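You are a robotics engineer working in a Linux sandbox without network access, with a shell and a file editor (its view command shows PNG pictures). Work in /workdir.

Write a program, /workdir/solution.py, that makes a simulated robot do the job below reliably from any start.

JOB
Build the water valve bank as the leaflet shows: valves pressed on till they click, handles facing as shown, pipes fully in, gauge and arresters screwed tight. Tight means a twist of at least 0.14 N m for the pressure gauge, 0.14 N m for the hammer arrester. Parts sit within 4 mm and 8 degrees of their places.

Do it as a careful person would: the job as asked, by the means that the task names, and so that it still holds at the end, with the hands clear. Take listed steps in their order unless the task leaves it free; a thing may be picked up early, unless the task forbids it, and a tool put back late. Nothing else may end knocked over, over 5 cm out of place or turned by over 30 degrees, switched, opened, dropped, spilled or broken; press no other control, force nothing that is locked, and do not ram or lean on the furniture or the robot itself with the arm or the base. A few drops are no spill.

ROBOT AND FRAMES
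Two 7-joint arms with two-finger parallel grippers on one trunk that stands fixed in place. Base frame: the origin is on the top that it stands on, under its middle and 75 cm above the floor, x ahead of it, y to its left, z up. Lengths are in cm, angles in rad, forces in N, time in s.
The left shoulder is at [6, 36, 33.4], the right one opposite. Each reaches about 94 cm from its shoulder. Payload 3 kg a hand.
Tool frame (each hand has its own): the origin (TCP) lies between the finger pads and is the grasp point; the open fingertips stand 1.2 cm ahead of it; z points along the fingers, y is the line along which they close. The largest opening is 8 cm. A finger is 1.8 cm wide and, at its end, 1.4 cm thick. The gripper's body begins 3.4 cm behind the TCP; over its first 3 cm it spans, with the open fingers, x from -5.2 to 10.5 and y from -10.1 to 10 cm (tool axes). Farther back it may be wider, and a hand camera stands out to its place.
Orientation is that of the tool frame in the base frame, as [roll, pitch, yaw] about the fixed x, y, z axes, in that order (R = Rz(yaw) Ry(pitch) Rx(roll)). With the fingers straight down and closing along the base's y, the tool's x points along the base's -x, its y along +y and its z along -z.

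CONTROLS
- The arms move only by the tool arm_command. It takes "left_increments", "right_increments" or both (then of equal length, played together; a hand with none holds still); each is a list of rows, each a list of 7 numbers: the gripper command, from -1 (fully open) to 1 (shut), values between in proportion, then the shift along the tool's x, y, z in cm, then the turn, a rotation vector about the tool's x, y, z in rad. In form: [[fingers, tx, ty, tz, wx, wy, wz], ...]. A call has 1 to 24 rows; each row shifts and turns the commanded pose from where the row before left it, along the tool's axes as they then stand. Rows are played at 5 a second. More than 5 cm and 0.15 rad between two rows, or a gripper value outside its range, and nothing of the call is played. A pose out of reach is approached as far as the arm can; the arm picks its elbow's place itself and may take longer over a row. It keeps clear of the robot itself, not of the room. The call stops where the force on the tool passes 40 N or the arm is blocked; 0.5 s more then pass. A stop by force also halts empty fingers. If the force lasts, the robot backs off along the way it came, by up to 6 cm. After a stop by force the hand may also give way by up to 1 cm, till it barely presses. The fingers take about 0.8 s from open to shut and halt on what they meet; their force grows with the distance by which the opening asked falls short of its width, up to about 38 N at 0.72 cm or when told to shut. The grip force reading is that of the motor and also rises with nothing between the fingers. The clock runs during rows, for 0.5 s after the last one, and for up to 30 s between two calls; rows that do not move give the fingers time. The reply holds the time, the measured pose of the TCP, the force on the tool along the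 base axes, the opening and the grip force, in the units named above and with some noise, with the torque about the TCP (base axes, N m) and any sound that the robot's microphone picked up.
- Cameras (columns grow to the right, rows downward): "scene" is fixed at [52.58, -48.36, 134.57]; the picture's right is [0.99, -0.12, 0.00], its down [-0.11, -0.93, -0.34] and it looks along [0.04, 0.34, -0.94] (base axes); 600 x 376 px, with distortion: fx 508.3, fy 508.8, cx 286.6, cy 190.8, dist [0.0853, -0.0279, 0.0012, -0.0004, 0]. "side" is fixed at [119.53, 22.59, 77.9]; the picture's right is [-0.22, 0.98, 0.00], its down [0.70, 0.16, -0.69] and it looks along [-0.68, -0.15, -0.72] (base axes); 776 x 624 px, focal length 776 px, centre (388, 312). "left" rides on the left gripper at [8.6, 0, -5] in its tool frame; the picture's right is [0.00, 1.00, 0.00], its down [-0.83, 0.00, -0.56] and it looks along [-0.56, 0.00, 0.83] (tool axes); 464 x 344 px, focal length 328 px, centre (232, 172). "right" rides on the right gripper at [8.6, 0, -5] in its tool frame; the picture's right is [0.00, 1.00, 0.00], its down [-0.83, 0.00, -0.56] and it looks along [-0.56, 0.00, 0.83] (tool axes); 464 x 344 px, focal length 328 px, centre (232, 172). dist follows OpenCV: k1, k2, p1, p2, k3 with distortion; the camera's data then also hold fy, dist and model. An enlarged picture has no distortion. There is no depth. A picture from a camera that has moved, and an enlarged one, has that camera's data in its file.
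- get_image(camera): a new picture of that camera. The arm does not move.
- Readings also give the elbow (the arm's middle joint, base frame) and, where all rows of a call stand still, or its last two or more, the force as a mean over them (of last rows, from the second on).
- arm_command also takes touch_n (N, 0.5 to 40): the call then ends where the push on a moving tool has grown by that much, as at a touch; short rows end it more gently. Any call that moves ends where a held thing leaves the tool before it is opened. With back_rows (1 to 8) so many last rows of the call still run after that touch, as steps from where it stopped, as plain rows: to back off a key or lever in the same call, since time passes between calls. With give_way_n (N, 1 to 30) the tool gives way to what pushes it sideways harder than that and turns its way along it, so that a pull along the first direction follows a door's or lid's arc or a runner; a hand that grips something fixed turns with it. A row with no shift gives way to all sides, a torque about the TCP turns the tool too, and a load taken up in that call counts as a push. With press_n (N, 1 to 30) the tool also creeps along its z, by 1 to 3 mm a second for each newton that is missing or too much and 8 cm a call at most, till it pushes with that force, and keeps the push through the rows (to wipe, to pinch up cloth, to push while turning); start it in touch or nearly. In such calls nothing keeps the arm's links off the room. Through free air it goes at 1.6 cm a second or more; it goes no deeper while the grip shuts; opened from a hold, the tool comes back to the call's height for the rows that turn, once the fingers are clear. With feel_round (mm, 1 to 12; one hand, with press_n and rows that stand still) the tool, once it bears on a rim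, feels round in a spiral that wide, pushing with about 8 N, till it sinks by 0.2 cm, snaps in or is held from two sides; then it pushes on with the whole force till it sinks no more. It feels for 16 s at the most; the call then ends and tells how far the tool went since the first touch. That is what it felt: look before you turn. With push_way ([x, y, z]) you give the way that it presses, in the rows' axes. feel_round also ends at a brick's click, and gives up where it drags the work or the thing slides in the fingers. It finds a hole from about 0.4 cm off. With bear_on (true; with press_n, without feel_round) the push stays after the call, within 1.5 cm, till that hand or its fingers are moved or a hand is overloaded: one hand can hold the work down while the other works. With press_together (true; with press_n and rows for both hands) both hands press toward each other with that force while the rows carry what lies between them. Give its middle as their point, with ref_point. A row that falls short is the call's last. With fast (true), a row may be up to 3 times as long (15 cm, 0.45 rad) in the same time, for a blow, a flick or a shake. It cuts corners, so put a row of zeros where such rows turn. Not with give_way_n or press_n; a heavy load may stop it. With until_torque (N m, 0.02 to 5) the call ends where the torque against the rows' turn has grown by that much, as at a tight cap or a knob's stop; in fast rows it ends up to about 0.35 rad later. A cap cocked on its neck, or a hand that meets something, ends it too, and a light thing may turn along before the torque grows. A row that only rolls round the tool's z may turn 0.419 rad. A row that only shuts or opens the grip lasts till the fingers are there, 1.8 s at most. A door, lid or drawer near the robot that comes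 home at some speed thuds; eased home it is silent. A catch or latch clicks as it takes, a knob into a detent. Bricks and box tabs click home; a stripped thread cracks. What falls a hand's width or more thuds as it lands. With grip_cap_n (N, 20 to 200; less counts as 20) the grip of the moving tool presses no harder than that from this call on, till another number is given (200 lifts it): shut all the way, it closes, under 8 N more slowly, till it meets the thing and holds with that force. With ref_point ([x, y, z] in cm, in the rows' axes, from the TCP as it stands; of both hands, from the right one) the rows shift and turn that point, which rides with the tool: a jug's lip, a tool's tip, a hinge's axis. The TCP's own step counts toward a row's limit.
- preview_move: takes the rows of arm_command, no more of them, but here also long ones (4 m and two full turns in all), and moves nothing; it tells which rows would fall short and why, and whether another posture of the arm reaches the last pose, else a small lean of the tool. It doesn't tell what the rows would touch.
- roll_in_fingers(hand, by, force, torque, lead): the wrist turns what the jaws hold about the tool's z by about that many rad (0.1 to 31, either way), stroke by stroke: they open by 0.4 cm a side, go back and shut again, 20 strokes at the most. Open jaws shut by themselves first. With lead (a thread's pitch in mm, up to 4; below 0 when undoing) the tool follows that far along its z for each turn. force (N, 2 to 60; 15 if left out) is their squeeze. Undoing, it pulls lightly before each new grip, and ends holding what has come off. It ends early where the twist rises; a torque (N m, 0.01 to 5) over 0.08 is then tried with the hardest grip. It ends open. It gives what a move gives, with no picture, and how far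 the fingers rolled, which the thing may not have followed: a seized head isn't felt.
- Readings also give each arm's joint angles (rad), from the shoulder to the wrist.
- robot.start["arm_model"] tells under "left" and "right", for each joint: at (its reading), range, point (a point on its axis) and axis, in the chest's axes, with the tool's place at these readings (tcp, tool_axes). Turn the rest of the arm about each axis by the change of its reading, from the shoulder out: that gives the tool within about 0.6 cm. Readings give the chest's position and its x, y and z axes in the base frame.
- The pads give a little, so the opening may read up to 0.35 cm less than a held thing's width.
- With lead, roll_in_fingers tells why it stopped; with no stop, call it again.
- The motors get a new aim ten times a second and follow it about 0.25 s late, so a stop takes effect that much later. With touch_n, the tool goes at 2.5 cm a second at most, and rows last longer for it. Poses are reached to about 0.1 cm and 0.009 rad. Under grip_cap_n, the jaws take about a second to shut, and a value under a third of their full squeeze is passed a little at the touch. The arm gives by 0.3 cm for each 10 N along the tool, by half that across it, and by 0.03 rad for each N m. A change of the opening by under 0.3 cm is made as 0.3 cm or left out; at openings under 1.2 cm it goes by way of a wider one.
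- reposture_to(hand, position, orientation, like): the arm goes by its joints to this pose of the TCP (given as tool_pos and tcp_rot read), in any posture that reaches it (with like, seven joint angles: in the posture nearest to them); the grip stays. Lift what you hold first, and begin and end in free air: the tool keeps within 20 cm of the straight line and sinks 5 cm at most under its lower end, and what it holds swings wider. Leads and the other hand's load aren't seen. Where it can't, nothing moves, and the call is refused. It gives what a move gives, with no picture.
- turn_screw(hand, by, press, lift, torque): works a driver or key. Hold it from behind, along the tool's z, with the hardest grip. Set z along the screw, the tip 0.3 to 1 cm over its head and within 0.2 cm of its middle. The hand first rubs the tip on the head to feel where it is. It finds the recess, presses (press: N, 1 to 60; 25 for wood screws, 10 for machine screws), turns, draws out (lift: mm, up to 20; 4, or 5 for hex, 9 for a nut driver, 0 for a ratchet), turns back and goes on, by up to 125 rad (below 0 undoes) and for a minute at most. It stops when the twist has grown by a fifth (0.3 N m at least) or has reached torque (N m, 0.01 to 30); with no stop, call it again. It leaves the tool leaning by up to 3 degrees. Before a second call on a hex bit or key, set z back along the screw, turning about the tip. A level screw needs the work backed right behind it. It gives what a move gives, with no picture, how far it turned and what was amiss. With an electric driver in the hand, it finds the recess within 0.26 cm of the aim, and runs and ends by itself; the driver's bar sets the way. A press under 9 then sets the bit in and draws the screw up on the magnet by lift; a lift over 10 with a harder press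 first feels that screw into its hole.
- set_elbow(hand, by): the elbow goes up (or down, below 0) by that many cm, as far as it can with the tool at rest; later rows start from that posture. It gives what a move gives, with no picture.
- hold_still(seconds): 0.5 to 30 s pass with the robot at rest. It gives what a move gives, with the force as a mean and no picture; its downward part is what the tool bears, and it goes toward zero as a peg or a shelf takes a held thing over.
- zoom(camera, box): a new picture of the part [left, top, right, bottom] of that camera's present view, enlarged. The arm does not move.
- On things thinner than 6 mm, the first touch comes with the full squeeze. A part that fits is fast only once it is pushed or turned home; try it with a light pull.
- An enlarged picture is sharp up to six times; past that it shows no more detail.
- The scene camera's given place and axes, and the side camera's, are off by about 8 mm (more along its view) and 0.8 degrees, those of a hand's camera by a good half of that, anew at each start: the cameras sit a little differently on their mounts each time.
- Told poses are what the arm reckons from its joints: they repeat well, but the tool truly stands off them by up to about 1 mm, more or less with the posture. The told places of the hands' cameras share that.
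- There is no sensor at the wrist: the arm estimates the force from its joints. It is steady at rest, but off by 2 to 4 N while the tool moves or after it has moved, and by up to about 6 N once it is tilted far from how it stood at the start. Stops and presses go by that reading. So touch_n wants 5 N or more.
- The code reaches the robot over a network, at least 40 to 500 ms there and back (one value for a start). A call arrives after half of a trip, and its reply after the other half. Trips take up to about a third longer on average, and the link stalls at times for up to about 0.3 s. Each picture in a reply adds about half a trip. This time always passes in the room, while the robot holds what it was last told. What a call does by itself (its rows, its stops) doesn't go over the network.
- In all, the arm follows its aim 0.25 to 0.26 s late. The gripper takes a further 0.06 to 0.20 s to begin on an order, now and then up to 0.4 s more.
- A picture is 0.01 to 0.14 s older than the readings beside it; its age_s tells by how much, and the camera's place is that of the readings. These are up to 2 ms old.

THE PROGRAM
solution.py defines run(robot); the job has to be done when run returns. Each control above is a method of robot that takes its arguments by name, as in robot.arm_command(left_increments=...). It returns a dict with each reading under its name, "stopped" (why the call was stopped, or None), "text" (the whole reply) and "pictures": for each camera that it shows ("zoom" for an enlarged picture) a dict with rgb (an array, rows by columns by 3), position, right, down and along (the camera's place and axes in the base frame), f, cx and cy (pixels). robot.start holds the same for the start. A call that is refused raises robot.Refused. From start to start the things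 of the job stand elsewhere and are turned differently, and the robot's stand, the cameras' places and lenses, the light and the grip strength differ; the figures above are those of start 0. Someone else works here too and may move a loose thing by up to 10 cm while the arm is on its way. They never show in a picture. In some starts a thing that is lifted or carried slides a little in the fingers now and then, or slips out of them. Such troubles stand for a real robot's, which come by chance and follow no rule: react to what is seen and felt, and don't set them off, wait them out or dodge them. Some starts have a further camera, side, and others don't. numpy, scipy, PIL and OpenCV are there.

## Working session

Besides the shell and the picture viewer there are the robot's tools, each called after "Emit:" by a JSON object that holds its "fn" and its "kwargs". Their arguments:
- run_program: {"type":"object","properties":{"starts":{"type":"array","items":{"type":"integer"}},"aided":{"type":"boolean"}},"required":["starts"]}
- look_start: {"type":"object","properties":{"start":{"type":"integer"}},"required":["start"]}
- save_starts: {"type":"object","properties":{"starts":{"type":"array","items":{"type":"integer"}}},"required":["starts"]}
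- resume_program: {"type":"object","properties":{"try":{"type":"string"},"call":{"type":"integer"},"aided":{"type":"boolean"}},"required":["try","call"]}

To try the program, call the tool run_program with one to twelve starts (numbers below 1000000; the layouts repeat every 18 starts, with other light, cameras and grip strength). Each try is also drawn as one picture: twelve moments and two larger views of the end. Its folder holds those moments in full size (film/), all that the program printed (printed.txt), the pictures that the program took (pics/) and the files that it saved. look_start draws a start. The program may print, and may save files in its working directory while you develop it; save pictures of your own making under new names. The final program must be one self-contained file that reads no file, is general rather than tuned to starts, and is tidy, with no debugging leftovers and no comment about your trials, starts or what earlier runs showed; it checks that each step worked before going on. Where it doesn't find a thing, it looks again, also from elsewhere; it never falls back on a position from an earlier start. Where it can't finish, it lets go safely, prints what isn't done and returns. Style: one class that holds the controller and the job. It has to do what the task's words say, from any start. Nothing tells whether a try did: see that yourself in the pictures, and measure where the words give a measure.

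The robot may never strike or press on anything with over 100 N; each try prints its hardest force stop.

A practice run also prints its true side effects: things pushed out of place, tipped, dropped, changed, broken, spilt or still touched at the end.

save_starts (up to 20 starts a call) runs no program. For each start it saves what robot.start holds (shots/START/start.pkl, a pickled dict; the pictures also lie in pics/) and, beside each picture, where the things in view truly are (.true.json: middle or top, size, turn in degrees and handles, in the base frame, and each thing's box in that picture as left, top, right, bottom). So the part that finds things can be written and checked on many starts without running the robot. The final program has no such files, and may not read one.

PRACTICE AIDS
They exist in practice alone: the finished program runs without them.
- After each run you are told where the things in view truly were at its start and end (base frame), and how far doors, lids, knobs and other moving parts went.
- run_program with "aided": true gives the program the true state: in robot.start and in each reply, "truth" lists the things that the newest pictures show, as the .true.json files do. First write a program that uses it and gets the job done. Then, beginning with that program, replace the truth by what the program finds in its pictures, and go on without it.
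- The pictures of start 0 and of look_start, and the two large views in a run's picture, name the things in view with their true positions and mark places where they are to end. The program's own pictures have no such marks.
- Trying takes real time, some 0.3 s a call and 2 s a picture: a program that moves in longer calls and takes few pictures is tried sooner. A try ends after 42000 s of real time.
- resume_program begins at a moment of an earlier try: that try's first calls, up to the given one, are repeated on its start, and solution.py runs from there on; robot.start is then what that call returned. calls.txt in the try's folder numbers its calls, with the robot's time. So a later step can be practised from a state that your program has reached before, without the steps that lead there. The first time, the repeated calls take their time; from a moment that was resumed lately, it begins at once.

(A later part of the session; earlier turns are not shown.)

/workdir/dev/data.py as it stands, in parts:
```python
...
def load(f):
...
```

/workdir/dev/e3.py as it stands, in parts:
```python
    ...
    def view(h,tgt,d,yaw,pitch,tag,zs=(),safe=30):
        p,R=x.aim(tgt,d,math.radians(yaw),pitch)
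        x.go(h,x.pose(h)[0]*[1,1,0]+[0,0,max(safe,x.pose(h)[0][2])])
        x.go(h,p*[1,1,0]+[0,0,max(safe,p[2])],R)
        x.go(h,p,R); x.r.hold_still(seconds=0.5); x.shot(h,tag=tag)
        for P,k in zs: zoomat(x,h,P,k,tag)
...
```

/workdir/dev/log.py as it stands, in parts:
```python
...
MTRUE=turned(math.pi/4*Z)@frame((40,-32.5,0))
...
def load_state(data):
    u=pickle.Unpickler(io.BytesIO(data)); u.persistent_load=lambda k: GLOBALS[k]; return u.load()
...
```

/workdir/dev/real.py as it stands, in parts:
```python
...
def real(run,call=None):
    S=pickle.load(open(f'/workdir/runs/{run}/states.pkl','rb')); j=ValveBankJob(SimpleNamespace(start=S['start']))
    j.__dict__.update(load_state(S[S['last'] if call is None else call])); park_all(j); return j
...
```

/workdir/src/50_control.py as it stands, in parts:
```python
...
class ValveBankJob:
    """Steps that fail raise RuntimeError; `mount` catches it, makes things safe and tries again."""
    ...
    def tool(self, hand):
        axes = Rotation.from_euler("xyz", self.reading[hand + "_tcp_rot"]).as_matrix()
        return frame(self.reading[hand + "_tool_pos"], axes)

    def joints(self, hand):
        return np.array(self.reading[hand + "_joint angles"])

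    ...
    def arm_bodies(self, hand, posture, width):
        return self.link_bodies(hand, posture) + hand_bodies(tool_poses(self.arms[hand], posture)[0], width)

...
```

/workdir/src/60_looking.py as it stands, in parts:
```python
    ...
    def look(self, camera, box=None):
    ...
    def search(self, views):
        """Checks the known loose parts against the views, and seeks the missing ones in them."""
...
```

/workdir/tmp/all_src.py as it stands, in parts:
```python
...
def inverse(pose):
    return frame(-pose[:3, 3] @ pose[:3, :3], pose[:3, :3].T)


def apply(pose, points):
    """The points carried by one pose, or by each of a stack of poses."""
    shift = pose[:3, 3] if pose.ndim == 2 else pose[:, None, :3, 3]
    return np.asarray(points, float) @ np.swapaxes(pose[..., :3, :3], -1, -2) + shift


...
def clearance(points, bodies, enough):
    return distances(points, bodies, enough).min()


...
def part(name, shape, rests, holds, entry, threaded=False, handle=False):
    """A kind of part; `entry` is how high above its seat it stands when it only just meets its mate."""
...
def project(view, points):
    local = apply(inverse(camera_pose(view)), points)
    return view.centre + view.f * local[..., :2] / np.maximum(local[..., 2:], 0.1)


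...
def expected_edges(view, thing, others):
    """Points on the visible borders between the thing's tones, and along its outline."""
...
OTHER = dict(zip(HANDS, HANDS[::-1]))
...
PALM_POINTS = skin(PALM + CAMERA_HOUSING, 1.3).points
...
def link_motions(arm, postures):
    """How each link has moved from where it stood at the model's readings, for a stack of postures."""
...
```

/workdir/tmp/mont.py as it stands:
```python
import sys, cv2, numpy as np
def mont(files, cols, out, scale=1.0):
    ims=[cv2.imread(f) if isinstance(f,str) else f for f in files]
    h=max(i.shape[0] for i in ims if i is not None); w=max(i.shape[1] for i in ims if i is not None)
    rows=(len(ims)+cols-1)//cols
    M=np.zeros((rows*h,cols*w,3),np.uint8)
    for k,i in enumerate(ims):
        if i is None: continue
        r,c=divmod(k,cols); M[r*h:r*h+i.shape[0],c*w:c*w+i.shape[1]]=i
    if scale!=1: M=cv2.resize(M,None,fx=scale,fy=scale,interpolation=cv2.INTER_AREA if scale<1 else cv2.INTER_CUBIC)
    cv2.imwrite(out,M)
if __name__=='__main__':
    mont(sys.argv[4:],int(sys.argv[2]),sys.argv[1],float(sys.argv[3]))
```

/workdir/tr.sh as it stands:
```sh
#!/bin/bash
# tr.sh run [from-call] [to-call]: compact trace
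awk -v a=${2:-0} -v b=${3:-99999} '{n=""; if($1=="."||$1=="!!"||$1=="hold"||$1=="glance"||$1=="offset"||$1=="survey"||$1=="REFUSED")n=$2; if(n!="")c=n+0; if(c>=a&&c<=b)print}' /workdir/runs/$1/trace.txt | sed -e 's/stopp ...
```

```bash
cd /workdir && cat >> dev/real.py <<'EOF'
sys.path.insert(0,'/workdir/tmp')
from mont import mont
np.set_printoptions(precision=3,suppress=True,linewidth=170)
_LOGS={}
def logof(run):
    if run not in _LOGS: _LOGS[run]=(pickle.load(open(f'/workdir/runs/{run}/log.pkl','rb')),pickle.load(open(f'/workdir/runs/{run}/states.pkl','rb'))['start'])
    return _LOGS[run]
_J={}
def at(run,n):
    """job as it stood just after picture n was taken, and that view"""
    L,start=logof(run); e=next(e for e in L if e['n']==n)
    if run not in _J: _J[run]=ValveBankJob(SimpleNamespace(start=start))
    j=_J[run]; j.__dict__.update(load_state(e['state'])); j.reading.update(e['st']); j.e=e
    pic=dict(e['pic']); pic['rgb']=cv2.imdecode(pic['rgb'],1)
    for h,hold in j.held.items(): hold.part.pose=j.tool(h)@hold.grip
    j.call=lambda *a,**k: {'pictures':{e['cam']:pic,'zoom':pic}}
    return j,j.look(e['cam'])
def overlay(view,bodies,k=2,others=(),cols=((0,255,0),(0,255,255),(255,0,255))):
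    im=cv2.resize(np.clip(view.rgb,0,255).astype(np.uint8)[:,:,::-1].copy(),None,fx=k,fy=k,interpolation=cv2.INTER_CUBIC)
    for i,b in enumerate(bodies):
        e=expected_edges(view,b,list(others))
        if e is None: continue
        for p in project(view,apply(b.pose,e.points)):
            cv2.circle(im,(int(((p[0]+.5)*k-.5)*16),int(((p[1]+.5)*k-.5)*16)),int(6*k),cols[i%len(cols)],-1,cv2.LINE_AA,4)
    return im
EOF
cat > tmp/q1.py <<'EOF'
exec(open('/workdir/dev/real.py').read())
ims=[]
for run,n in (('021_start100',813),('021_start100',815),('021_start100',820),('021_start189',725),('021_start189',727),('021_start189',732)):
    j,v=at(run,n); h=j.held['left']
    im=overlay(v,[h.part],2.5)[130:760,400:760]; ims.append(im)
cv2.imwrite('tmp/v.png',np.hstack(ims)[:, :])
EOF
python3 tmp/q1.py
```

```text
(no output)
```

View /workdir/tmp/v.png

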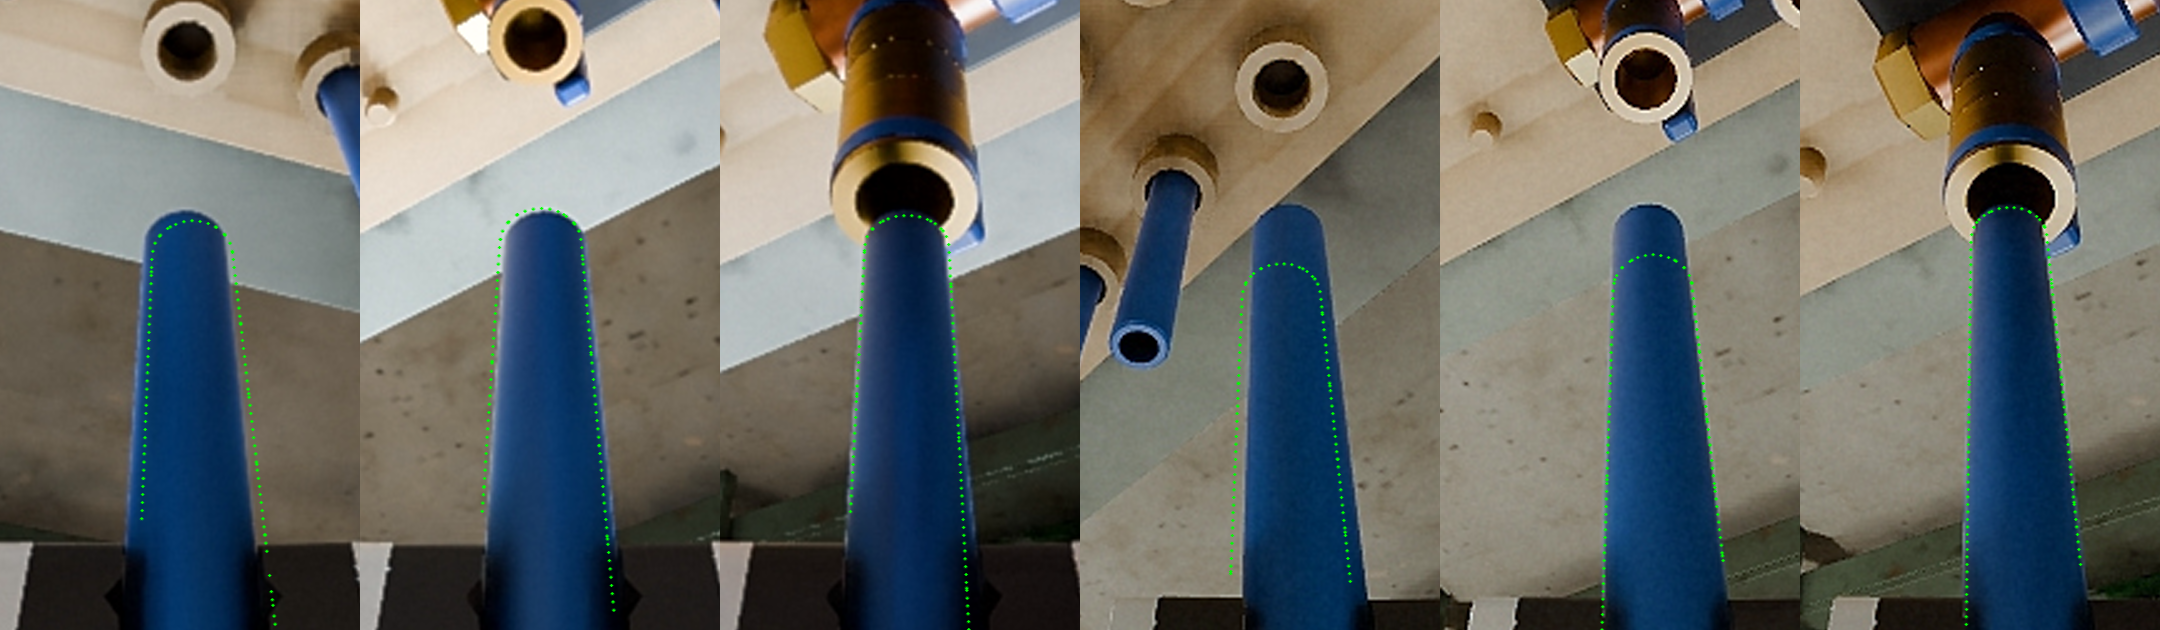

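```bash
cd /workdir && cat > tmp/q2.py <<'EOF'
import re,glob,sys
for f in sorted(glob.glob('/workdir/runs/'+sys.argv[1]+'_*/trace.txt')):
    seat=''; last=None; n=0
    for l in open(f):
        if l.startswith('=='): seat=l.split(' call')[0][3:]; last=None
        if l.startswith('  hold'):
            n+=1
            m=re.search(r'err\[(.*?)\]',l); e=max(abs(float(x)) for x in m.group(1).split(',')) if m else 0
            bad=e>.33 or 'SLID' in l
            if bad and (last is None or 'SLID' in l and last<2): print(f[14:-10],seat[:18],l.strip().replace(', ',',')[5:170]); last=(last or 0)+1
    print(n,'holds')
EOF
python3 tmp/q2.py 021; W=150 ./tr.sh 021_start0 164 210 | grep -v "^   aim"
```

```text
021_start0 gauge on the HOT b 76 pick m[0.8,0.92] SLID w4.99 tcp[0.13,-0.15,3.49] ax[0.002,-0.027,-1.0] err[-0.11,0.3,0.29] y-129.0 t1/1
021_start0 arrester on the HO 111 pick m[0.78,0.75,0.77,0.13,0.17] w2.36 tcp[0.12,0.05,7.98] ax[0.001,-0.002,-1.0] err[3.7,4.26,13.0] y45.0 t0/0
021_start0 red valve at port  181 pick m[0.7,0.82,0.66,0.09,0.12] SLID w4.09 tcp[0.89,0.27,1.93] ax[-0.998,-0.006,0.063] err[-0.25,0.06,-0.04] y26.0 t91/94
021_start0 red valve at port  229 pick m[0.79,0.97] SLID w4.09 tcp[0.72,0.35,2.09] ax[-1.0,0.017,0.022] err[-0.23,0.03,0.12] y89.0 t90/91
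021_start0 blue valve at port 368 aim m[0.82,0.97] SLID w2.6 tcp[0.1,0.04,5.24] ax[-0.019,-0.001,-1.0] err[-0.05,-0.02,0.13] y-131.0 t179/0
021_start0 blue valve at port 414 aim m[0.87,0.99] SLID w2.67 tcp[-0.15,0.19,5.19] ax[0.001,-0.003,-1.0] err[-0.03,-0.07,0.15] y46.0 t1/1
021_start0 blue valve at port 440 pick m[0.77,0.88,0.82,0.08,0.07] SLID w4.12 tcp[0.57,-0.12,1.96] ax[-0.999,0.035,0.019] err[0.03,0.16,0.24] y138.0 t90/89
021_start0 blue valve at port 493 hand_over m[0.73,0.85,0.16,0.14,0.05] SLID w4.09 tcp[0.72,0.5,3.07] ax[-1.0,-0.001,0.021] err[-0.27,0.3,-0.04] y73.0 t50/51
114 holds
021_start100 arrester on the CO 182 pick m[0.81,0.86,0.85,0.48,0.44] w2.36 tcp[0.01,-0.0,8.02] ax[0.009,-0.0,-1.0] err[11.15,9.42,7.41] y89.0 t0/0
021_start100 red valve at port  315 pick m[0.8,0.95] SLID w4.1 tcp[0.67,-0.48,2.1] ax[-1.0,-0.02,-0.01] err[0.06,-0.14,0.14] y129.0 t90/90
021_start100 blue valve at port 498 aim m[0.83,0.92,0.93] SLID w2.65 tcp[-0.33,0.16,5.23] ax[0.005,0.004,-1.0] err[0.14,-0.3,0.17] y44.0 t1/1
021_start100 blue valve at port 528 pick m[0.67,0.79,0.66,0.08,0.09] SLID w4.11 tcp[0.67,0.65,2.03] ax[-1.0,0.001,0.021] err[-0.06,-0.01,0.08] y14.0 t90/91
021_start100 blue valve at port 565 pick m[0.82,0.96] SLID w4.1 tcp[0.67,-0.33,2.01] ax[-1.0,0.0,-0.004] err[0.12,-0.19,0.15] y47.0 t90/89
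021_start100 blue valve at port 624 hand_over m[0.56,0.94] SLID w2.64 tcp[0.1,0.06,5.42] ax[-0.006,0.004,-1.0] err[0.06,0.07,0.08] y-65.0 t47/46
021_start100 blue valve at port 672 aim m[0.79,0.9] SLID w2.64 tcp[-0.23,0.04,5.34] ax[0.005,-0.01,-1.0] err[0.13,-0.2,0.13] y45.0 t1/1
021_start100 red pipe at port 1 696 pick m[0.79,0.97] SLID w1.45 tcp[-0.53,-0.15,7.5] ax[-0.149,-0.016,-0.989] err[0.14,-0.07,0.68] y46.0 t1/9
021_start100 red pipe at port 1 714 aim m[0.82,0.99] SLID w1.39 tcp[-0.78,-0.55,7.47] ax[-0.135,-0.004,-0.991] err[-0.29,-0.24,0.68] y-144.0 t8/1
021_start100 red pipe at port 2 766 aim m[0.76,0.98] SLID w1.5 tcp[-0.07,0.32,7.94] ax[-0.07,0.014,-0.997] err[-0.19,-0.27,0.28] y-1.0 t1/4
021_start100 blue pipe at port  815 aim m[0.82,0.95] SLID w1.45 tcp[-0.94,0.66,7.82] ax[-0.194,-0.009,-0.981] err[0.15,-0.67,0.35] y-1.0 t0/11
021_start100 blue pipe at port  824 aim m[0.66,0.72,0.73,0.78,0.53] SLID w1.43 tcp[-0.89,0.81,9.24] ax[-0.103,-0.031,-0.994] err[0.19,-1.02,-0.93] y-3.0 t12/6
021_start100 blue pipe at port  900 aim m[0.84,0.97] SLID w1.5 tcp[0.07,0.28,8.44] ax[-0.044,0.003,-0.999] err[-0.02,-0.44,-0.21] y60.0 t1/1
021_start100 blue pipe at port  931 aim m[0.82,0.94] SLID w1.5 tcp[0.07,0.28,8.46] ax[-0.043,0.006,-0.999] err[0.03,-0.29,-0.15] y60.0 t2/1
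124 holds
021_start186 arrester on the HO 112 pick m[0.8,0.8,0.79,0.46,0.23] w2.38 tcp[0.07,-0.03,8.06] ax[-0.001,-0.0,-1.0] err[3.8,3.99,12.9] y45.0 t0/0
021_start186 red valve at port  182 pick m[0.82,0.92] SLID w4.1 tcp[0.83,0.31,2.06] ax[-1.0,0.021,0.022] err[-0.16,0.02,0.11] y54.0 t90/91
021_start186 red valve at port  234 hand_over m[0.73,0.84,0.71,0.08,0.07] SLID w4.1 tcp[0.67,0.34,2.22] ax[-1.0,0.003,0.018] err[-0.16,0.28,-0.1] y74.0 t50/51
021_start186 red valve at port  328 pick m[0.61,0.85,0.88,0.88] SLID w6.32 tcp[-0.06,-0.4,2.85] ax[0.147,-0.989,0.032] err[-0.06,-0.12,0.1] y164.0 t90/92
021_start186 blue valve at port 422 pick m[0.84,0.98] SLID w4.1 tcp[0.71,-0.47,1.99] ax[-1.0,0.012,-0.015] err[0.13,-0.17,0.23] y53.0 t90/89
021_start186 blue valve at port 498 hand_over m[0.58,0.95] SLID w2.62 tcp[-0.02,0.01,5.42] ax[-0.03,-0.018,-0.999] err[-0.02,0.01,0.08] y49.0 t50/49
021_start186 blue valve at port 506 aim m[0.86,0.97] SLID w2.62 tcp[-0.28,0.09,5.31] ax[-0.011,-0.015,-1.0] err[0.04,-0.16,0.13] y44.0 t1/1
69 holds
021_start189 arrester on the CO 146 pick m[0.9] w2.38 tcp[-0.1,0.05,7.95] ax[0.009,0.001,-1.0] err[11.51,9.56,7.4] y90.0 t0/0
021_start189 red valve at port  252 pick m[0.83,0.96] SLID w4.1 tcp[0.66,0.54,2.05] ax[-1.0,-0.01,0.007] err[0.03,-0.12,0.16] y102.0 t90/90
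021_start189 blue valve at port 413 hand_over m[0.22,0.52,0.12,0.15,0.15] SLID w4.1 tcp[0.63,-0.69,1.19] ax[-0.999,-0.037,-0.013] err[0.09,-0.75,0.3] y115.0 t135/45
021_start189 blue valve at port 420 hand_over m[0.79,0.91] SLID w2.64 tcp[0.22,0.06,5.8] ax[-0.024,-0.028,-0.999] err[0.08,-0.19,0.11] y115.0 t135/45
021_start189 blue valve at port 512 hand_over m[0.58,0.95] SLID w2.64 tcp[-0.14,-0.07,5.27] ax[-0.01,0.001,-1.0] err[0.15,-0.12,0.07] y38.0 t46/46
021_start189 blue valve at port 572 pick m[0.84,0.95] SLID w4.08 tcp[0.67,-0.53,2.02] ax[-1.0,0.0,0.009] err[0.29,-0.04,0.09] y104.0 t90/91
021_start189 red pipe at port 2 648 pick m[0.81,0.81,0.91] SLID w1.39 tcp[-0.17,0.31,9.43] ax[-0.092,0.002,-0.996] err[0.16,-0.04,0.77] y41.0 t0/5
021_start189 blue pipe at port  725 pick m[0.79,0.79,0.88,0.87,0.88] w1.39 tcp[-0.16,-0.12,8.32] ax[-0.003,-0.003,-1.0] err[0.15,-0.03,2.13] y49.0 t0/1
021_start189 blue pipe at port  727 aim m[0.78,0.78,0.89] SLID w1.39 tcp[-0.18,0.56,9.35] ax[-0.124,0.005,-0.992] err[0.13,-0.09,1.06] y65.0 t1/7
133 holds
    . 165 t566 screw_tight arm_ l {} p[63.73,11.65,14.21] F[1.7,-0.7,-0.5] Tz0.43 w2.39  []
    . 167 t569 screw_tight arm_ l {} p[63.71,11.64,14.21] F[-0.8,0.1,-0.4] Tz-0.02 w3.6  []
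  offset 169 arrester on the COLD bar True m[0.9] 0.96 z0.0 spin-0.0 err[-0.0,0.1,-0.05] y90.0 t0/0
== red valve at port 1 call 170 t572.3 cpu 77
  plan (left,red valve,[-39.1,4.7,2.2],use,1,w,4.15,np.float64(5.75),lean,0.1,cost,2.96) 0.6s
  glance 173 True err[-0.21,0.13,0.12] y29.0 t90/90 loose 14 of 14
  glance 175 True err[-0.19,0.13,0.16] y29.0 t90/90 loose 14 of 14
  hold 181 pick m[0.7,0.82,0.66,0.09,0.12] SLID w4.09 tcp[0.89,0.27,1.93] ax[-0.998,-0.006,0.063] err[-0.25,0.06,-0.04] y26.0 t91/94
  meeting ([-23.6,3.3,14.7],0.16,0.0) 1.7s
  hold 184 hand_over m[0.85,0.83,0.81,0.1,0.07] w4.09 tcp[0.83,0.2,2.03] ax[-0.997,-0.008,0.076] err[-0.19,0.04,-0.12] y72.0 t50/53
  hold 188 hand_over m[0.8,0.75,0.76,0.09,0.08] w4.09 tcp[0.81,0.19,2.02] ax[-0.997,-0.008,0.077] err[-0.21,0.05,-0.11] y72.0 t50/53
  hold 195 hand_over m[0.97] w2.67 tcp[0.02,0.04,5.38] ax[-0.016,-0.004,-1.0] err[-0.08,-0.06,0.15] y71.0 t50/50
  hold 199 aim m[0.97] w2.67 tcp[0.01,0.07,5.39] ax[-0.022,-0.003,-1.0] err[-0.1,-0.02,0.08] y46.0 t0/0
  hold 202 aim m[0.94] w2.67 tcp[-0.02,0.06,5.39] ax[-0.025,-0.003,-1.0] err[-0.04,0.04,0.07] y45.0 t0/1
  hold 204 aim m[0.89] w2.67 tcp[-0.02,0.11,5.43] ax[-0.02,-0.003,-1.0] err[-0.07,-0.02,0.11] y45.0 t1/0
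    . 206 t639 set_on arm_ r {touch_n: 6} p[38.39,-0.96,12.52] F[-0.3,0.8,-0.6] Tz0.14 w2.67  ["TOUCH row 11
    . 207 t641 set_on arm_ r {press_n: 24} p[38.41,-0.93,11.97] F[-6.0,-2.9,21.4] Tz0.02 w2.67  [heard: snap]
  hold 208 aim m[0.95] w2.67 tcp[-0.0,0.12,5.4] ax[-0.026,-0.004,-1.0] err[-0.07,-0.03,0.08] y45.0 t0/0
    . 209 t644 press_home arm_ r {press_n: 30} p[38.41,-0.92,11.96] F[-8.1,-4.8,28.7] Tz0.03 w2.67  []
    . 210 t646 press_home arm_ r {press_n: 5} p[38.41,-0.93,11.96] F[-1.3,2.0,4.0] Tz0.04 w2.67  []
```

```bash
cd /workdir && grep -n "== red pipe at port 1\|== blue pipe at port 4" runs/021_start0/trace.txt; W=165 ./tr.sh 021_start0 536 | grep -E "set_on|press_home|offset" | sed -e 's/arm_ //' | head -32;  W=165 ./tr.sh 021_start100 690 743 | grep -E "set_on|press_home|offset|hold" | sed -e 's/arm_ //'
```

```text
241:== red pipe at port 1 call 521 t1202.7 cpu 151
348:== blue pipe at port 4 call 701 t1511.8 cpu 194
    . 544 t1245 set_on l {touch_n: 6} p[38.57,-0.8,18.47] F[-2.0,1.7,0.6] Tz-0.1 w1.49  ["TOUCH row 11
    . 545 t1247 set_on l {press_n: 24} p[38.67,-0.92,18.46] F[-4.8,4.9,24.1] Tz-0.04 w1.49  []
    . 547 t1251 press_home l {press_n: 30} p[38.68,-0.93,18.45] F[-4.4,4.3,29.9] Tz-0.05 w1.49  []
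    . 548 t1253 press_home l {press_n: 5} p[38.62,-0.83,18.45] F[-0.4,0.9,4.3] Tz0.05 w1.49  []
  offset 552 red pipe at port 1 True m[0.82] 0.95 z0.0 spin0.0 err[-0.13,0.11,0.0] y1.0 t0/0
    . 574 t1299 set_on l {touch_n: 6} p[42.41,2.97,18.49] F[1.6,0.9,-0.6] Tz0.02 w1.43  ["TOUCH row 11
    . 575 t1301 set_on l {press_n: 24} p[42.54,2.82,18.49] F[-1.5,4.0,22.9] Tz0.06 w1.43  []
    . 577 t1304 press_home l {press_n: 30} p[42.55,2.76,18.47] F[-3.2,5.8,31.3] Tz0.06 w1.43  []
    . 578 t1307 press_home l {press_n: 5} p[42.45,2.88,18.44] F[0.3,1.4,5.0] Tz0.04 w1.4  []
  offset 582 red pipe at port 2 True m[0.83] 0.96 z0.0 spin0.0 err[-0.2,0.23,0.0] y-115.0 t1/0
    . 604 t1350 set_on l {press_n: 24} p[46.29,6.84,18.5] F[-3.0,2.4,22.6] Tz0.15 w1.49  []
    . 606 t1353 press_home l {press_n: 30} p[46.38,6.74,18.53] F[-3.0,3.8,28.7] Tz0.12 w1.49  []
    . 607 t1356 press_home l {press_n: 5} p[46.28,6.84,18.53] F[1.7,-0.4,4.7] Tz0.12 w1.49  []
  offset 611 red pipe at port 3 True m[0.81] 0.88 z0.0 spin0.0 err[-0.17,0.24,0.0] y0.0 t0/0
    . 633 t1398 set_on l {touch_n: 6} p[45.19,-7.32,18.66] F[0.0,1.4,-0.5] Tz0.13 w1.49  ["TOUCH row 11
    . 634 t1400 set_on l {press_n: 24} p[45.29,-7.52,18.65] F[-2.4,5.0,25.0] Tz0.11 w1.49  []
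    . 636 t1404 press_home l {press_n: 30} p[45.36,-7.56,18.65] F[-3.3,4.8,30.5] Tz0.07 w1.49  []
    . 637 t1406 press_home l {press_n: 5} p[45.23,-7.43,18.62] F[1.3,1.2,3.7] Tz-0.03 w1.49  []
  offset 641 blue pipe at port 1 True m[0.83] 0.94 z0.0 spin0.0 err[-0.06,0.21,-0.1] y1.0 t0/0
    . 662 t1446 set_on l {touch_n: 6} p[48.99,-3.41,20.38] F[-0.1,0.3,-1.4] Tz-0.23 w1.49  ["TOUCH row 5
    . 663 t1448 set_on l {press_n: 24} p[49.11,-3.59,18.45] F[-1.0,2.9,23.8] Tz0.09 w1.49  []
    . 665 t1452 press_home l {press_n: 30} p[49.11,-3.65,18.42] F[-2.2,2.9,31.0] Tz0.09 w1.49  []
    . 666 t1454 press_home l {press_n: 5} p[49.0,-3.57,18.41] F[2.3,-2.0,3.7] Tz-0.03 w1.49  []
  offset 670 blue pipe at port 2 True m[0.75,0.74] 0.99 z0.0 spin-0.0 err[-0.26,0.11,0.0] y30.0 t0/0
    . 692 t1497 set_on l {press_n: 24} p[52.89,0.49,18.67] F[-3.8,3.2,23.4] Tz0.01 w1.4  []
    . 694 t1500 press_home l {press_n: 30} p[52.91,0.42,18.1] F[-2.7,2.5,25.1] Tz-0.02 w1.4  []
    . 695 t1503 press_home l {press_n: 30} p[52.93,0.41,18.09] F[-1.9,3.2,28.4] Tz-0.01 w1.4  []
    . 696 t1505 press_home l {press_n: 5} p[52.84,0.45,18.1] F[2.8,0.1,5.3] Tz-0.02 w1.4  []
  offset 700 blue pipe at port 3 True m[0.78,0.78] 0.99 z0.0 spin-0.0 err[-0.17,0.11,-0.1] y-37.0 t0/0
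    . 722 t1547 set_on l {press_n: 24} p[56.86,4.32,18.52] F[-1.8,2.8,24.2] Tz0.03 w1.49  []
    . 724 t1550 press_home l {press_n: 30} p[56.88,4.28,18.51] F[-3.8,3.5,29.8] Tz0.02 w1.49  []
    . 725 t1552 press_home l {press_n: 5} p[56.79,4.38,18.51] F[2.8,0.0,5.2] Tz0.05 w1.49  []
  hold 696 pick m[0.79,0.97] SLID w1.45 tcp[-0.53,-0.15,7.5] ax[-0.149,-0.016,-0.989] err[0.14,-0.07,0.68] y46.0 t1/9
  hold 699 aim m[0.93] w1.45 tcp[-0.5,-0.39,7.47] ax[-0.134,-0.015,-0.991] err[-0.09,-0.21,0.8] y-149.0 t9/1
  hold 702 aim m[0.91] w1.45 tcp[-0.51,-0.41,7.45] ax[-0.134,-0.015,-0.991] err[-0.08,-0.15,0.8] y-149.0 t8/0
  hold 704 aim m[0.95] w1.43 tcp[-0.51,-0.4,7.45] ax[-0.141,-0.015,-0.99] err[-0.02,-0.2,0.8] y-149.0 t8/0
    . 705 t1486 set_on l {touch_n: 10} p[39.01,-0.65,20.64] F[-0.3,-1.4,0.5] Tz-0.17 w1.43  ["TOUCH row 1
    . 706 t1487 set_on l {touch_n: 6} p[39.02,-0.65,20.64] F[0.0,-1.2,-0.7] Tz-0.1 w1.43  ["TOUCH row 3
    . 707 t1489 set_on l {press_n: 24} p[39.32,-0.71,20.55] F[1.2,2.0,23.6] Tz-0.24 w1.41  []
  hold 708 aim m[0.94] w1.41 tcp[-0.59,-0.34,7.43] ax[-0.105,-0.007,-0.994] err[-0.02,-0.09,0.75] y-145.0 t11/2
    . 709 t1492 set_on l {press_n: 4} p[39.18,-0.63,20.56] F[0.2,0.4,5.8] Tz-0.12 w1.39  []
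  hold 712 aim m[0.94] w1.39 tcp[-0.59,-0.39,7.42] ax[-0.107,-0.009,-0.994] err[-0.04,-0.19,0.77] y-144.0 t10/2
  hold 714 aim m[0.82,0.99] SLID w1.39 tcp[-0.78,-0.55,7.47] ax[-0.135,-0.004,-0.991] err[-0.29,-0.24,0.68] y-144.0 t8/1
    . 716 t1498 set_on l {touch_n: 6} p[39.38,-0.5,20.52] F[0.4,-0.6,-0.1] Tz-0.14 w1.38  ["TOUCH row 2
    . 717 t1515 set_on l {press_n: 24,feel_round: 2} p[39.42,-0.58,20.43] F[0.3,0.6,7.9] Tz-0.04 w1.38  [went: [0.05,-0.03,-0.06]]
  hold 718 aim m[0.86,0.82,0.84,0.79,0.54] w1.38 tcp[-0.73,-0.56,7.5] ax[-0.136,-0.004,-0.991] err[-0.24,-0.21,0.63] y-143.0 t10/0
    . 719 t1518 set_on l {press_n: 4} p[39.41,-0.61,20.44] F[1.5,-0.1,3.8] Tz-0.17 w1.38  []
  hold 721 aim m[0.84,0.85,0.82,0.82,0.59] w1.38 tcp[-0.75,-0.56,7.5] ax[-0.131,-0.003,-0.991] err[-0.22,-0.21,0.64] y-144.0 t10/0
  hold 723 aim m[0.89] w1.38 tcp[-0.74,-0.56,7.51] ax[-0.14,-0.004,-0.99] err[-0.21,-0.2,0.67] y-144.0 t10/0
    . 725 t1523 set_on l {touch_n: 6} p[39.32,-0.51,20.49] F[1.6,0.1,1.4] Tz-0.14 w1.38  ["TOUCH row 3
    . 726 t1540 set_on l {press_n: 24,feel_round: 3} p[39.51,-0.55,20.39] F[-1.1,2.8,7.0] Tz-0.16 w1.38  [went: [0.18,-0.03,-0.09]]
  hold 727 aim m[0.83,0.8,0.81,0.8,0.54] w1.38 tcp[-0.73,-0.58,7.5] ax[-0.132,-0.004,-0.991] err[-0.26,-0.2,0.6] y-143.0 t9/0
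    . 728 t1543 set_on l {press_n: 4} p[39.51,-0.6,20.39] F[0.6,2.6,4.4] Tz-0.23 w1.38  []
  hold 731 aim m[0.85,0.86,0.86,0.85,0.54] w1.38 tcp[-0.75,-0.58,7.49] ax[-0.134,-0.002,-0.991] err[-0.22,-0.22,0.61] y-143.0 t10/0
  hold 733 aim m[0.83,0.83,0.8,0.81,0.7] w1.38 tcp[-0.75,-0.57,7.5] ax[-0.129,-0.003,-0.992] err[-0.27,-0.27,0.53] y-143.0 t9/1
    . 735 t1549 set_on l {touch_n: 6} p[39.3,-0.49,20.43] F[0.6,0.0,0.3] Tz-0.06 w1.38  ["TOUCH row 3
    . 736 t1563 set_on l {press_n: 24,feel_round: 4} p[39.38,-0.3,18.6] F[-1.1,-1.4,0.8] Tz-0.14 w1.38  [went: [0.02,0.29,-1.8],stopped in row 8 (left hand): SA
  hold 737 aim m[0.78,0.76,0.57,0.67,0.47] w1.38 tcp[-0.68,-0.52,7.53] ax[-0.157,-0.004,-0.988] err[-0.19,-0.16,0.45] y-144.0 t7/3
    . 738 t1566 press_home l {press_n: 30} p[39.54,-0.44,18.24] F[-6.2,3.3,28.4] Tz-0.11 w1.39  []
    . 739 t1568 press_home l {press_n: 30} p[39.54,-0.43,18.23] F[-4.6,3.0,30.2] Tz-0.1 w1.39  []
    . 740 t1570 press_home l {press_n: 5} p[39.47,-0.34,18.24] F[0.7,-0.8,4.6] Tz-0.15 w1.38  []
  offset 743 red pipe at port 1 True m[0.79,0.79] 0.91 z0.0 spin0.0 err[-0.3,-0.16,0.0] y-144.0 t2/0
```

```bash
cd /workdir && W=230 ./tr.sh 021_start186 266 290 | grep -v "^   aim"; W=230 ./tr.sh 021_start186 517 560 | grep -v "^   aim"; cat > tmp/q3.py <<'EOF'
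exec(open('/workdir/dev/real.py').read())
for run in ('021_start100','021_start186','021_start189','021_start0'):
    L,_=logof(run); last={}
    for e in L:
        for t in e['truth'] or []:
            if 'valve' in t['name'] and abs(t['centre'][2]-9.5)<.15:
                p=apply(inverse(MTRUE),t['centre']); key=(int(round((p[0]+13.55)/5.52))+1,'R' if p[1]>0 else 'B'); y=(t['yaw']-45+90)%180-90
                if key not in last or abs(y-last[key][-1][1])>1: last.setdefault(key,[]).append((e['n'],y))
    print(run,last)
EOF
python3 tmp/q3.py
```

```text
  glance 272 True err[-0.17,-0.09,0.17] y163.0 t90/90 loose 13 of 12
  plan (right,red valve,[-15.3,12.2,2.3],use,2,w,6.0,np.float64(7.6),lean,0.05,cost,5.25) 4.1s
  glance 279 True err[-0.04,0.01,0.19] y163.0 t90/90 loose 13 of 12
  plan (left,red valve,[-15.1,12.1,2.3],use,2,w,6.0,np.float64(7.6),lean,0.17,cost,5.55) 4.3s
  glance 286 True err[-0.13,-0.06,0.14] y163.0 t90/90 loose 13 of 12
  glance 288 True err[-0.2,-0.07,0.15] y163.0 t90/90 loose 13 of 12
    . 290 t795 pick arm_ l {touch_n: 10} p[31.41,3.28,3.73] F[1.4,0.2,-0.8] Tz-0.04 w7.6  [the left forearm leant on something,up to 12 N,stopped in row 5 (left hand): the arm was blocked; the commanded pose is now the measured on
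   !! 290 fetch/pick the left hand did not arrive (stopped in row 5 (left hand): the arm was blocked; the commanded pose is now the measured one) fit 0.04
red valve at port 3: the left hand did not arrive (stopped in row 5 (left hand): the arm was blocked; the commanded pose is now the measured one)
  offset 517 blue valve at port 3 True m[0.93] 0.97 z0.0 spin1.3 err[-0.04,-0.08,0.0] y47.0 t0/0
== blue valve at port 4 call 518 t1165.0 cpu 188
  plan (left,blue valve,[-39.6,7.8,1.8],use,2,w,6.0,np.float64(7.6),lean,0.12,cost,5.41) 6.1s
   REFUSED 521 reposture_to left [16.0,-18.0,19.0] it found no way there; nothing moved
    . 522 t1183 travel arm_ l {} p[16.69,-17.8,18.89] F[2.2,-0.6,-1.8] Tz0.14 w5.68  [left hand out of reach,approached as far as the arm can: row 16 (row 16: the arm would meet the other arm; short by 0.8 cm and 0.017 rad)]
  glance 524 True err[-0.09,0.01,0.06] y-144.0 t90/90 loose 8 of 8
    . 525 t1185 pick arm_ l {} p[16.7,-17.72,17.71] F[2.5,-1.1,-0.9] Tz-0.04 w7.58  [left hand out of reach,approached as far as the arm can: row 1 (row 1: the arm would meet the other arm; short by 1.7 cm and 0.017 rad)]
    . 526 t1186 pick arm_ l {} p[16.72,-17.71,17.71] F[2.5,-1.1,-0.9] Tz-0.01 w7.58  [left hand out of reach,approached as far as the arm can: row 1 (row 1: the arm would meet the other arm; short by 2.5 cm and 0.017 rad)]
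   !! 526 fetch/pick the left hand did not arrive (it fell short) fit 0.97
blue valve at port 4: the left hand did not arrive (it fell short)
    . 527 t1187 withdraw arm_ l {} p[16.68,-17.73,17.86] F[3.0,-0.7,-0.9] Tz-0.07 w7.58  [left hand out of reach,approached as far as the arm can: row 1 (row 1: the arm would meet the other arm; short by 1.2 cm and 0.0 rad)]
    . 528 t1188 withdraw arm_ l {} p[16.71,-17.72,18.64] F[1.0,-1.2,-2.1] Tz-0.13 w7.58  [left hand out of reach,approached as far as the arm can: row 1 (row 1: the arm would meet the other arm; short by 2.1 cm and 0.0 rad)]
  survey 552 missing [] [(bv,[-39.6,7.8,1.8],0.74)] 3s
  plan (left,blue valve,[-39.6,7.8,1.8],use,2,w,6.0,np.float64(7.6),lean,0.13,cost,5.42) 5.8s
   REFUSED 553 reposture_to left [16.0,-18.0,19.0] it found no way there; nothing moved
    . 554 t1238 travel arm_ l {} p[16.78,-17.78,18.99] F[2.2,0.4,-1.3] Tz-0.07 w7.58  [left hand out of reach,approached as far as the arm can: row 16 (row 16: the arm would meet the other arm; short by 1.1 cm and 0.035 rad)]
  glance 556 True err[-0.13,-0.03,-0.12] y-144.0 t90/90 loose 8 of 8
    . 557 t1240 pick arm_ l {} p[16.82,-17.69,18.01] F[2.5,0.6,-1.0] Tz-0.02 w7.58  [left hand out of reach,approached as far as the arm can: row 1 (row 1: the arm would meet the other arm; short by 2.0 cm and 0.017 rad)]
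    . 558 t1241 pick arm_ l {} p[16.81,-17.68,17.92] F[1.6,-0.1,0.0] Tz-0.08 w7.58  [left hand out of reach,approached as far as the arm can: row 1 (row 1: the arm would meet the other arm; short by 2.5 cm and 0.017 rad)]
   !! 558 fetch/pick the left hand did not arrive (it fell short) fit 0.96
blue valve at port 4: the left hand did not arrive (it fell short)
    . 559 t1242 withdraw arm_ l {} p[16.81,-17.68,18.03] F[2.5,-1.1,-0.2] Tz-0.05 w7.58  [left hand out of reach,approached as far as the arm can: row 1 (row 1: the arm would meet the other arm; short by 1.2 cm and 0.0 rad)]
    . 560 t1243 withdraw arm_ l {} p[16.83,-17.69,18.76] F[1.7,-0.1,-1.5] Tz-0.03 w7.58  [left hand out of reach,approached as far as the arm can: row 1 (row 1: the arm would meet the other arm; short by 2.3 cm and 0.0 rad)]
021_start100 {(1, 'R'): [(243, -2.0), (727, -6.0), (737, -10.0)], (2, 'R'): [(294, 2.0)], (3, 'R'): [(341, 1.0)], (1, 'B'): [(394, 0.0)], (2, 'B'): [(507, 0.0)], (3, 'B'): [(593, 0.0)], (4, 'B'): [(678, 1.0)]}
021_start186 {(1, 'R'): [(209, -1.0), (214, 1.0)], (2, 'R'): [(258, 0.0)], (3, 'R'): [(373, 4.0)], (1, 'B'): [(402, 0.0)], (2, 'B'): [(448, 2.0)], (3, 'B'): [(510, 1.0)]}
021_start189 {(1, 'R'): [(210, 2.0)], (2, 'R'): [(279, 0.0)], (3, 'R'): [(385, 1.0)], (1, 'B'): [(433, 1.0), (765, -1.0)], (2, 'B'): [(479, 1.0)], (3, 'B'): [(525, 0.0)], (4, 'B'): [(599, 3.0)]}
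021_start0 {(1, 'R'): [(208, 0.0)], (2, 'R'): [(255, 0.0)], (3, 'R'): [(326, 1.0)], (1, 'B'): [(374, 0.0)], (2, 'B'): [(420, 1.0)], (3, 'B'): [(466, 1.0), (700, -1.0)], (4, 'B'): [(513, 1.0)]}
```

```bash
cd /workdir && cat > tmp/q4.py <<'EOF'
exec(open('/workdir/dev/real.py').read())
def report(j,hand):
    arm=j.arms[hand]; m=link_motions(arm,j.joints(hand))[0]; o=OTHER[hand]
    obs={'leaflet':[j.leaflet],'stand':[j.stand],'mounted':j.mounted+[j.bank],'other':j.arm_bodies(o,j.joints(o),8)}
    for k,p in list(arm.skins.items()):
        print(' link',k,{n:round(clearance(apply(m[k],p),b,15),1) for n,b in obs.items()})
    print(' palm',{n:round(clearance(apply(j.tool(hand),PALM_POINTS),b,15),1) for n,b in obs.items()}, j.joints(hand),j.joints(o))
j,v=at('021_start186',288); report(j,'left'); print(inverse(MTRUE)@j.leaflet.pose, j.tool('left'))
j,v=at('021_start186',524); report(j,'left'); print(j.tool('left'))
EOF
python3 tmp/q4.py; ls runs/021_start186/film | head -20; grep -h "leant\|would meet" runs/*/trace.txt | cut -c1-60,100-230 | awk '{$3="";print}' | sort | uniq | head -20
```

```text
 link 1 {'leaflet': np.float64(15.0), 'stand': np.float64(10.2), 'mounted': np.float64(15.0), 'other': np.float64(15.0)}
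 link 2 {'leaflet': np.float64(15.0), 'stand': np.float64(11.7), 'mounted': np.float64(15.0), 'other': np.float64(15.0)}
 link 4 {'leaflet': np.float64(12.2), 'stand': np.float64(8.9), 'mounted': np.float64(15.0), 'other': np.float64(15.0)}
 link 5 {'leaflet': np.float64(6.9), 'stand': np.float64(14.6), 'mounted': np.float64(8.5), 'other': np.float64(15.0)}
 palm {'leaflet': np.float64(4.1), 'stand': np.float64(13.2), 'mounted': np.float64(4.0), 'other': np.float64(15.0)} [ 1.794  0.169 -0.894  2.798 -0.515  0.038  1.141] [-0.716 -0.424 -0.061  2.332 -0.023  1.232  0.18 ]
[[ 1.     0.001 -0.    -0.896]
 [-0.001  1.     0.    22.819]
 [ 0.    -0.     1.    -0.   ]
 [ 0.     0.     0.     1.   ]] [[-0.927  0.289  0.241 30.2  ]
 [ 0.28   0.957 -0.069  3.72 ]
 [-0.25   0.003 -0.968  9.44 ]
 [ 0.     0.     0.     1.   ]]
 link 1 {'leaflet': np.float64(15.0), 'stand': np.float64(9.6), 'mounted': np.float64(15.0), 'other': np.float64(15.0)}
 link 2 {'leaflet': np.float64(15.0), 'stand': np.float64(12.0), 'mounted': np.float64(15.0), 'other': np.float64(15.0)}
 link 4 {'leaflet': np.float64(15.0), 'stand': np.float64(4.3), 'mounted': np.float64(15.0), 'other': np.float64(15.0)}
 link 5 {'leaflet': np.float64(15.0), 'stand': np.float64(4.6), 'mounted': np.float64(15.0), 'other': np.float64(8.8)}
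 palm {'leaflet': np.float64(15.0), 'stand': np.float64(5.8), 'mounted': np.float64(15.0), 'other': np.float64(15.0)} [ 0.841  0.253  0.569  2.178 -0.353  0.813 -0.831] [-0.796 -0.422  0.01   2.33   0.002  1.232  0.152]
[[  0.782   0.613   0.111  16.71 ]
 [  0.611  -0.79    0.052 -17.8  ]
 [  0.12    0.027  -0.992  18.88 ]
 [  0.      0.      0.      1.   ]]
00_0s.png
01_31s.png
02_67s.png
03_94s.png
04_151s.png
05_292s.png
06_435s.png
07_569s.png
08_703s.png
09_872s.png
10_1135s.png
11_1350s.png
. 226  withdraw arm_ l {} p[20.15, -17.83, 20.74] w5.27 dq0.0 ['left hand out of reach, approached as far as the arm can: row 1 (row 1: the arm would meet the other arm; short by 1.
. 290  pick arm_ l {'touch_n': 10} p[31.41, 3.28, 3.he left forearm leant on something, up to 12 N', 'stopped in row 5 (left hand): the arm was blocked; the commanded pose is now the
. 522  travel arm_ l {} p[16.69, -17.8, 18.89] F[2.d out of reach, approached as far as the arm can: row 16 (row 16: the arm would meet the other arm; short by 0.8 cm and 0.017 rad)'
. 525  pick arm_ l {} p[16.7, -17.72, 17.71] F[2.5, out of reach, approached as far as the arm can: row 1 (row 1: the arm would meet the other arm; short by 1.7 cm and 0.017 rad)']
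. 526  pick arm_ l {} p[16.72, -17.71, 17.71] F[2.5d out of reach, approached as far as the arm can: row 1 (row 1: the arm would meet the other arm; short by 2.5 cm and 0.017 rad)']
. 527  withdraw arm_ l {} p[16.68, -17.73, 17.86] F hand out of reach, approached as far as the arm can: row 1 (row 1: the arm would meet the other arm; short by 1.2 cm and 0.0 rad)'
. 528  withdraw arm_ l {} p[16.71, -17.72, 18.64] F hand out of reach, approached as far as the arm can: row 1 (row 1: the arm would meet the other arm; short by 2.1 cm and 0.0 rad)'
. 554  travel arm_ l {} p[16.78, -17.78, 18.99] F[2nd out of reach, approached as far as the arm can: row 16 (row 16: the arm would meet the other arm; short by 1.1 cm and 0.035 rad)
. 557  pick arm_ l {} p[16.82, -17.69, 18.01] F[2.5 out of reach, approached as far as the arm can: row 1 (row 1: the arm would meet the other arm; short by 2.0 cm and 0.017 rad)']
. 558  pick arm_ l {} p[16.81, -17.68, 17.92] F[1.6 out of reach, approached as far as the arm can: row 1 (row 1: the arm would meet the other arm; short by 2.5 cm and 0.017 rad)']
. 559  withdraw arm_ l {} p[16.81, -17.68, 18.03] F hand out of reach, approached as far as the arm can: row 1 (row 1: the arm would meet the other arm; short by 1.2 cm and 0.0 rad)'
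. 560  withdraw arm_ l {} p[16.83, -17.69, 18.76] F hand out of reach, approached as far as the arm can: row 1 (row 1: the arm would meet the other arm; short by 2.3 cm and 0.0 rad)'
. 586  travel arm_ l {} p[16.58, -17.56, 19.09] F[0nd out of reach, approached as far as the arm can: row 16 (row 16: the arm would meet the other arm; short by 1.2 cm and 0.035 rad)
. 589  pick arm_ l {} p[16.62, -17.64, 17.96] F[2.2 out of reach, approached as far as the arm can: row 1 (row 1: the arm would meet the other arm; short by 1.8 cm and 0.017 rad)']
. 590  pick arm_ l {} p[16.62, -17.71, 17.63] F[1.2out of reach, approached as far as the arm can: row 1 (row 1: the arm would meet the other arm; short by 2.2 cm and 0.017 rad)']
. 591  withdraw arm_ l {} p[16.63, -17.72, 17.96] F hand out of reach, approached as far as the arm can: row 1 (row 1: the arm would meet the other arm; short by 1.0 cm and 0.0 rad)'
. 592  withdraw arm_ l {} p[16.61, -17.64, 18.7] F[hand out of reach, approached as far as the arm can: row 1 (row 1: the arm would meet the other arm; short by 2.2 cm and 0.0 rad)']
. 621  pick arm_ l {} p[16.24, -17.73, 17.83] F[0.9 out of reach, approached as far as the arm can: row 1 (row 1: the arm would meet the other arm; short by 2.3 cm and 0.017 rad)']
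. 622  pick arm_ l {} p[16.25, -17.73, 17.84] F[1.0 out of reach, approached as far as the arm can: row 1 (row 1: the arm would meet the other arm; short by 2.6 cm and 0.017 rad)']
```

```bash
cd /workdir && cat > solution.py <<'EOF'
import pickle
def run(robot):
    s=robot.start; print(s['text'][:900])
    for c in ('scene','side','left'):
        try: robot.get_image(camera=c)
        except Exception as e: print(e)
    pickle.dump({k:v for k,v in s.items() if k!='pictures'},open('st.pkl','wb'))
EOF
sed -n 286,292p runs/021_start186/calls.txt; python3 -c "
import pickle; s=pickle.load(open('/workdir/shots/0/start.pkl','rb')); print(s['arm_model']['left']['range'])"
```

```text
286 786.8 s get_image
287 790.2 s arm_command
288 790.3 s get_image
289 793.8 s arm_command
290 795.3 s arm_command
291 796.6 s arm_command
292 797.8 s arm_command
[[-2.86234, 2.86234], [-1.72788, 1.72788], [-2.86234, 2.86234], [0.10472, 3.03687], [-2.86234, 2.86234], [-0.57596, 3.12414], [-3.64774, 2.07694]]
```

Emit:
{"fn": "resume_program", "kwargs": {"try": "021_start186", "call": 290}}

```text
start 186: the program ran to its end; ended at 796 s after 3 calls; force stops 0; side effects: water manifold leaflet is still touched; picture: runs/022_start186/film.png
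truly, at the start (base frame, cm): blue pipe middle [73.0, 15.4, 5.9], turned 45.0 degrees; blue pipe middle [80.0, 22.5, 5.9], turned 45.0 degrees; blue pipe middle [72.7, 22.8, 5.9], turned 45.0 degrees; blue pipe middle [76.5, 19.0, 5.9], turned 45.0 degrees; red pipe middle [69.1, 19.3, 5.9], turned 45.0 degrees; red pipe middle [76.2, 26.3, 5.9], turned 45.0 degrees; red pipe middle [81.4, 27.8, 5.9], turned 45.0 degrees; blue valve middle [31.6, -16.9, 2.0], turned -60.0 degrees; blue valve middle [34.7, -10.2, 3.9], turned 30.0 degrees; blue valve middle [17.3, -17.4, 1.8], turned -144.0 degrees; blue valve middle [26.9, -22.8, 2.0], turned 53.0 degrees; red valve middle [22.4, -9.3, 2.0], turned 40.0 degrees; red valve middle [31.4, 3.4, 2.0], turned 163.0 degrees; red valve middle [27.9, -3.6, 2.0], turned 54.0 degrees; pressure gauge middle [67.9, 36.7, 3.3], turned 174.0 degrees; hammer arrester middle [64.5, 23.5, 5.8], turned 45.0 degrees
truly, at the end (base frame, cm): blue pipe middle [73.0, 15.4, 5.9], turned 45.0 degrees; blue pipe middle [80.0, 22.5, 5.9], turned 45.0 degrees; blue pipe middle [72.7, 22.8, 5.9], turned 45.0 degrees; blue pipe middle [76.5, 19.0, 5.9], turned 45.0 degrees; red pipe middle [69.2, 19.3, 5.9], turned 45.0 degrees; red pipe middle [76.2, 26.3, 5.9], turned 45.0 degrees; red pipe middle [81.5, 27.7, 5.9], turned 45.0 degrees; blue valve middle [31.6, -16.9, 2.0], turned -60.0 degrees; blue valve middle [34.7, -10.2, 3.9], turned 30.0 degrees; blue valve middle [17.3, -17.4, 1.8], turned -144.0 degrees; blue valve middle [26.9, -22.8, 2.0], turned 53.0 degrees; red valve middle [42.8, 2.5, 9.5], turned 45.0 degrees; red valve middle [31.4, 3.4, 2.0], turned 163.0 degrees; red valve middle [38.9, -1.4, 9.5], turned 46.0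 degrees; pressure gauge middle [51.6, 12.4, 8.9], turned 159.0 degrees; hammer arrester middle [63.7, 11.7, 11.4], turned 91.0 degrees
time: 795.3
left_tool_pos: [31.41, 3.28, 3.74]
left_tcp_rot: [-3.142, 0.264, 2.84]
left_force: [1.4, 0.2, -0.8]
left_wrist_torque: [-0.13, 0.2, -0.04]
left_width: 7.6
left_grip_force: 0.1
left_joint angles: [1.51, 0.419, -0.595, 2.726, -0.424, -0.161, 1.103]
left_elbow: [11.81, 17.21, 59.51]
right_tool_pos: [35.96, -65.94, 39.97]
right_tcp_rot: [3.138, 0.001, 2.198]
right_force: [1.1, 0.9, 0.2]
right_wrist_torque: [0.13, -0.01, 0.15]
right_width: 7.58
right_grip_force: 0.1
right_joint angles: [-0.716, -0.424, -0.061, 2.332, -0.023, 1.232, 0.18]
right_elbow: [1.51, -32.8, 65.6]
left joints allow a turn about the tool's z of: [5.585, -2.443]
the left forearm leant on something, up to 12 N
chest position: [0.0, -0.01, 33.4]
chest axes: [[1.0, 0.0, 0.0], [0.0, 1.0, 0.0], [0.0, 0.0, 1.0]]
stops so far: 1
stopped in row 5 (left hand): the arm was blocked; the commanded pose is now the measured
```

```bash
cd /workdir; ls runs/022_start186/pics; python3 -c "
import cv2,glob,numpy as np
fs=sorted(glob.glob('/workdir/runs/022_start186/pics/*s[ci][ed]*.png')); print(fs)
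ims=[cv2.imread(f) for f in fs[-2:]]
ims=[cv2.resize(i,None,fx=560/i.shape[0],fy=560/i.shape[0],interpolation=cv2.INTER_CUBIC) for i in ims]
cv2.imwrite('/workdir/tmp/v.png',np.hstack(ims))"
```

```text
328_scene.json
328_scene.png
329_side.json
329_side.png
330_left.json
330_left.png
['/workdir/runs/022_start186/pics/328_scene.png', '/workdir/runs/022_start186/pics/329_side.png']
```

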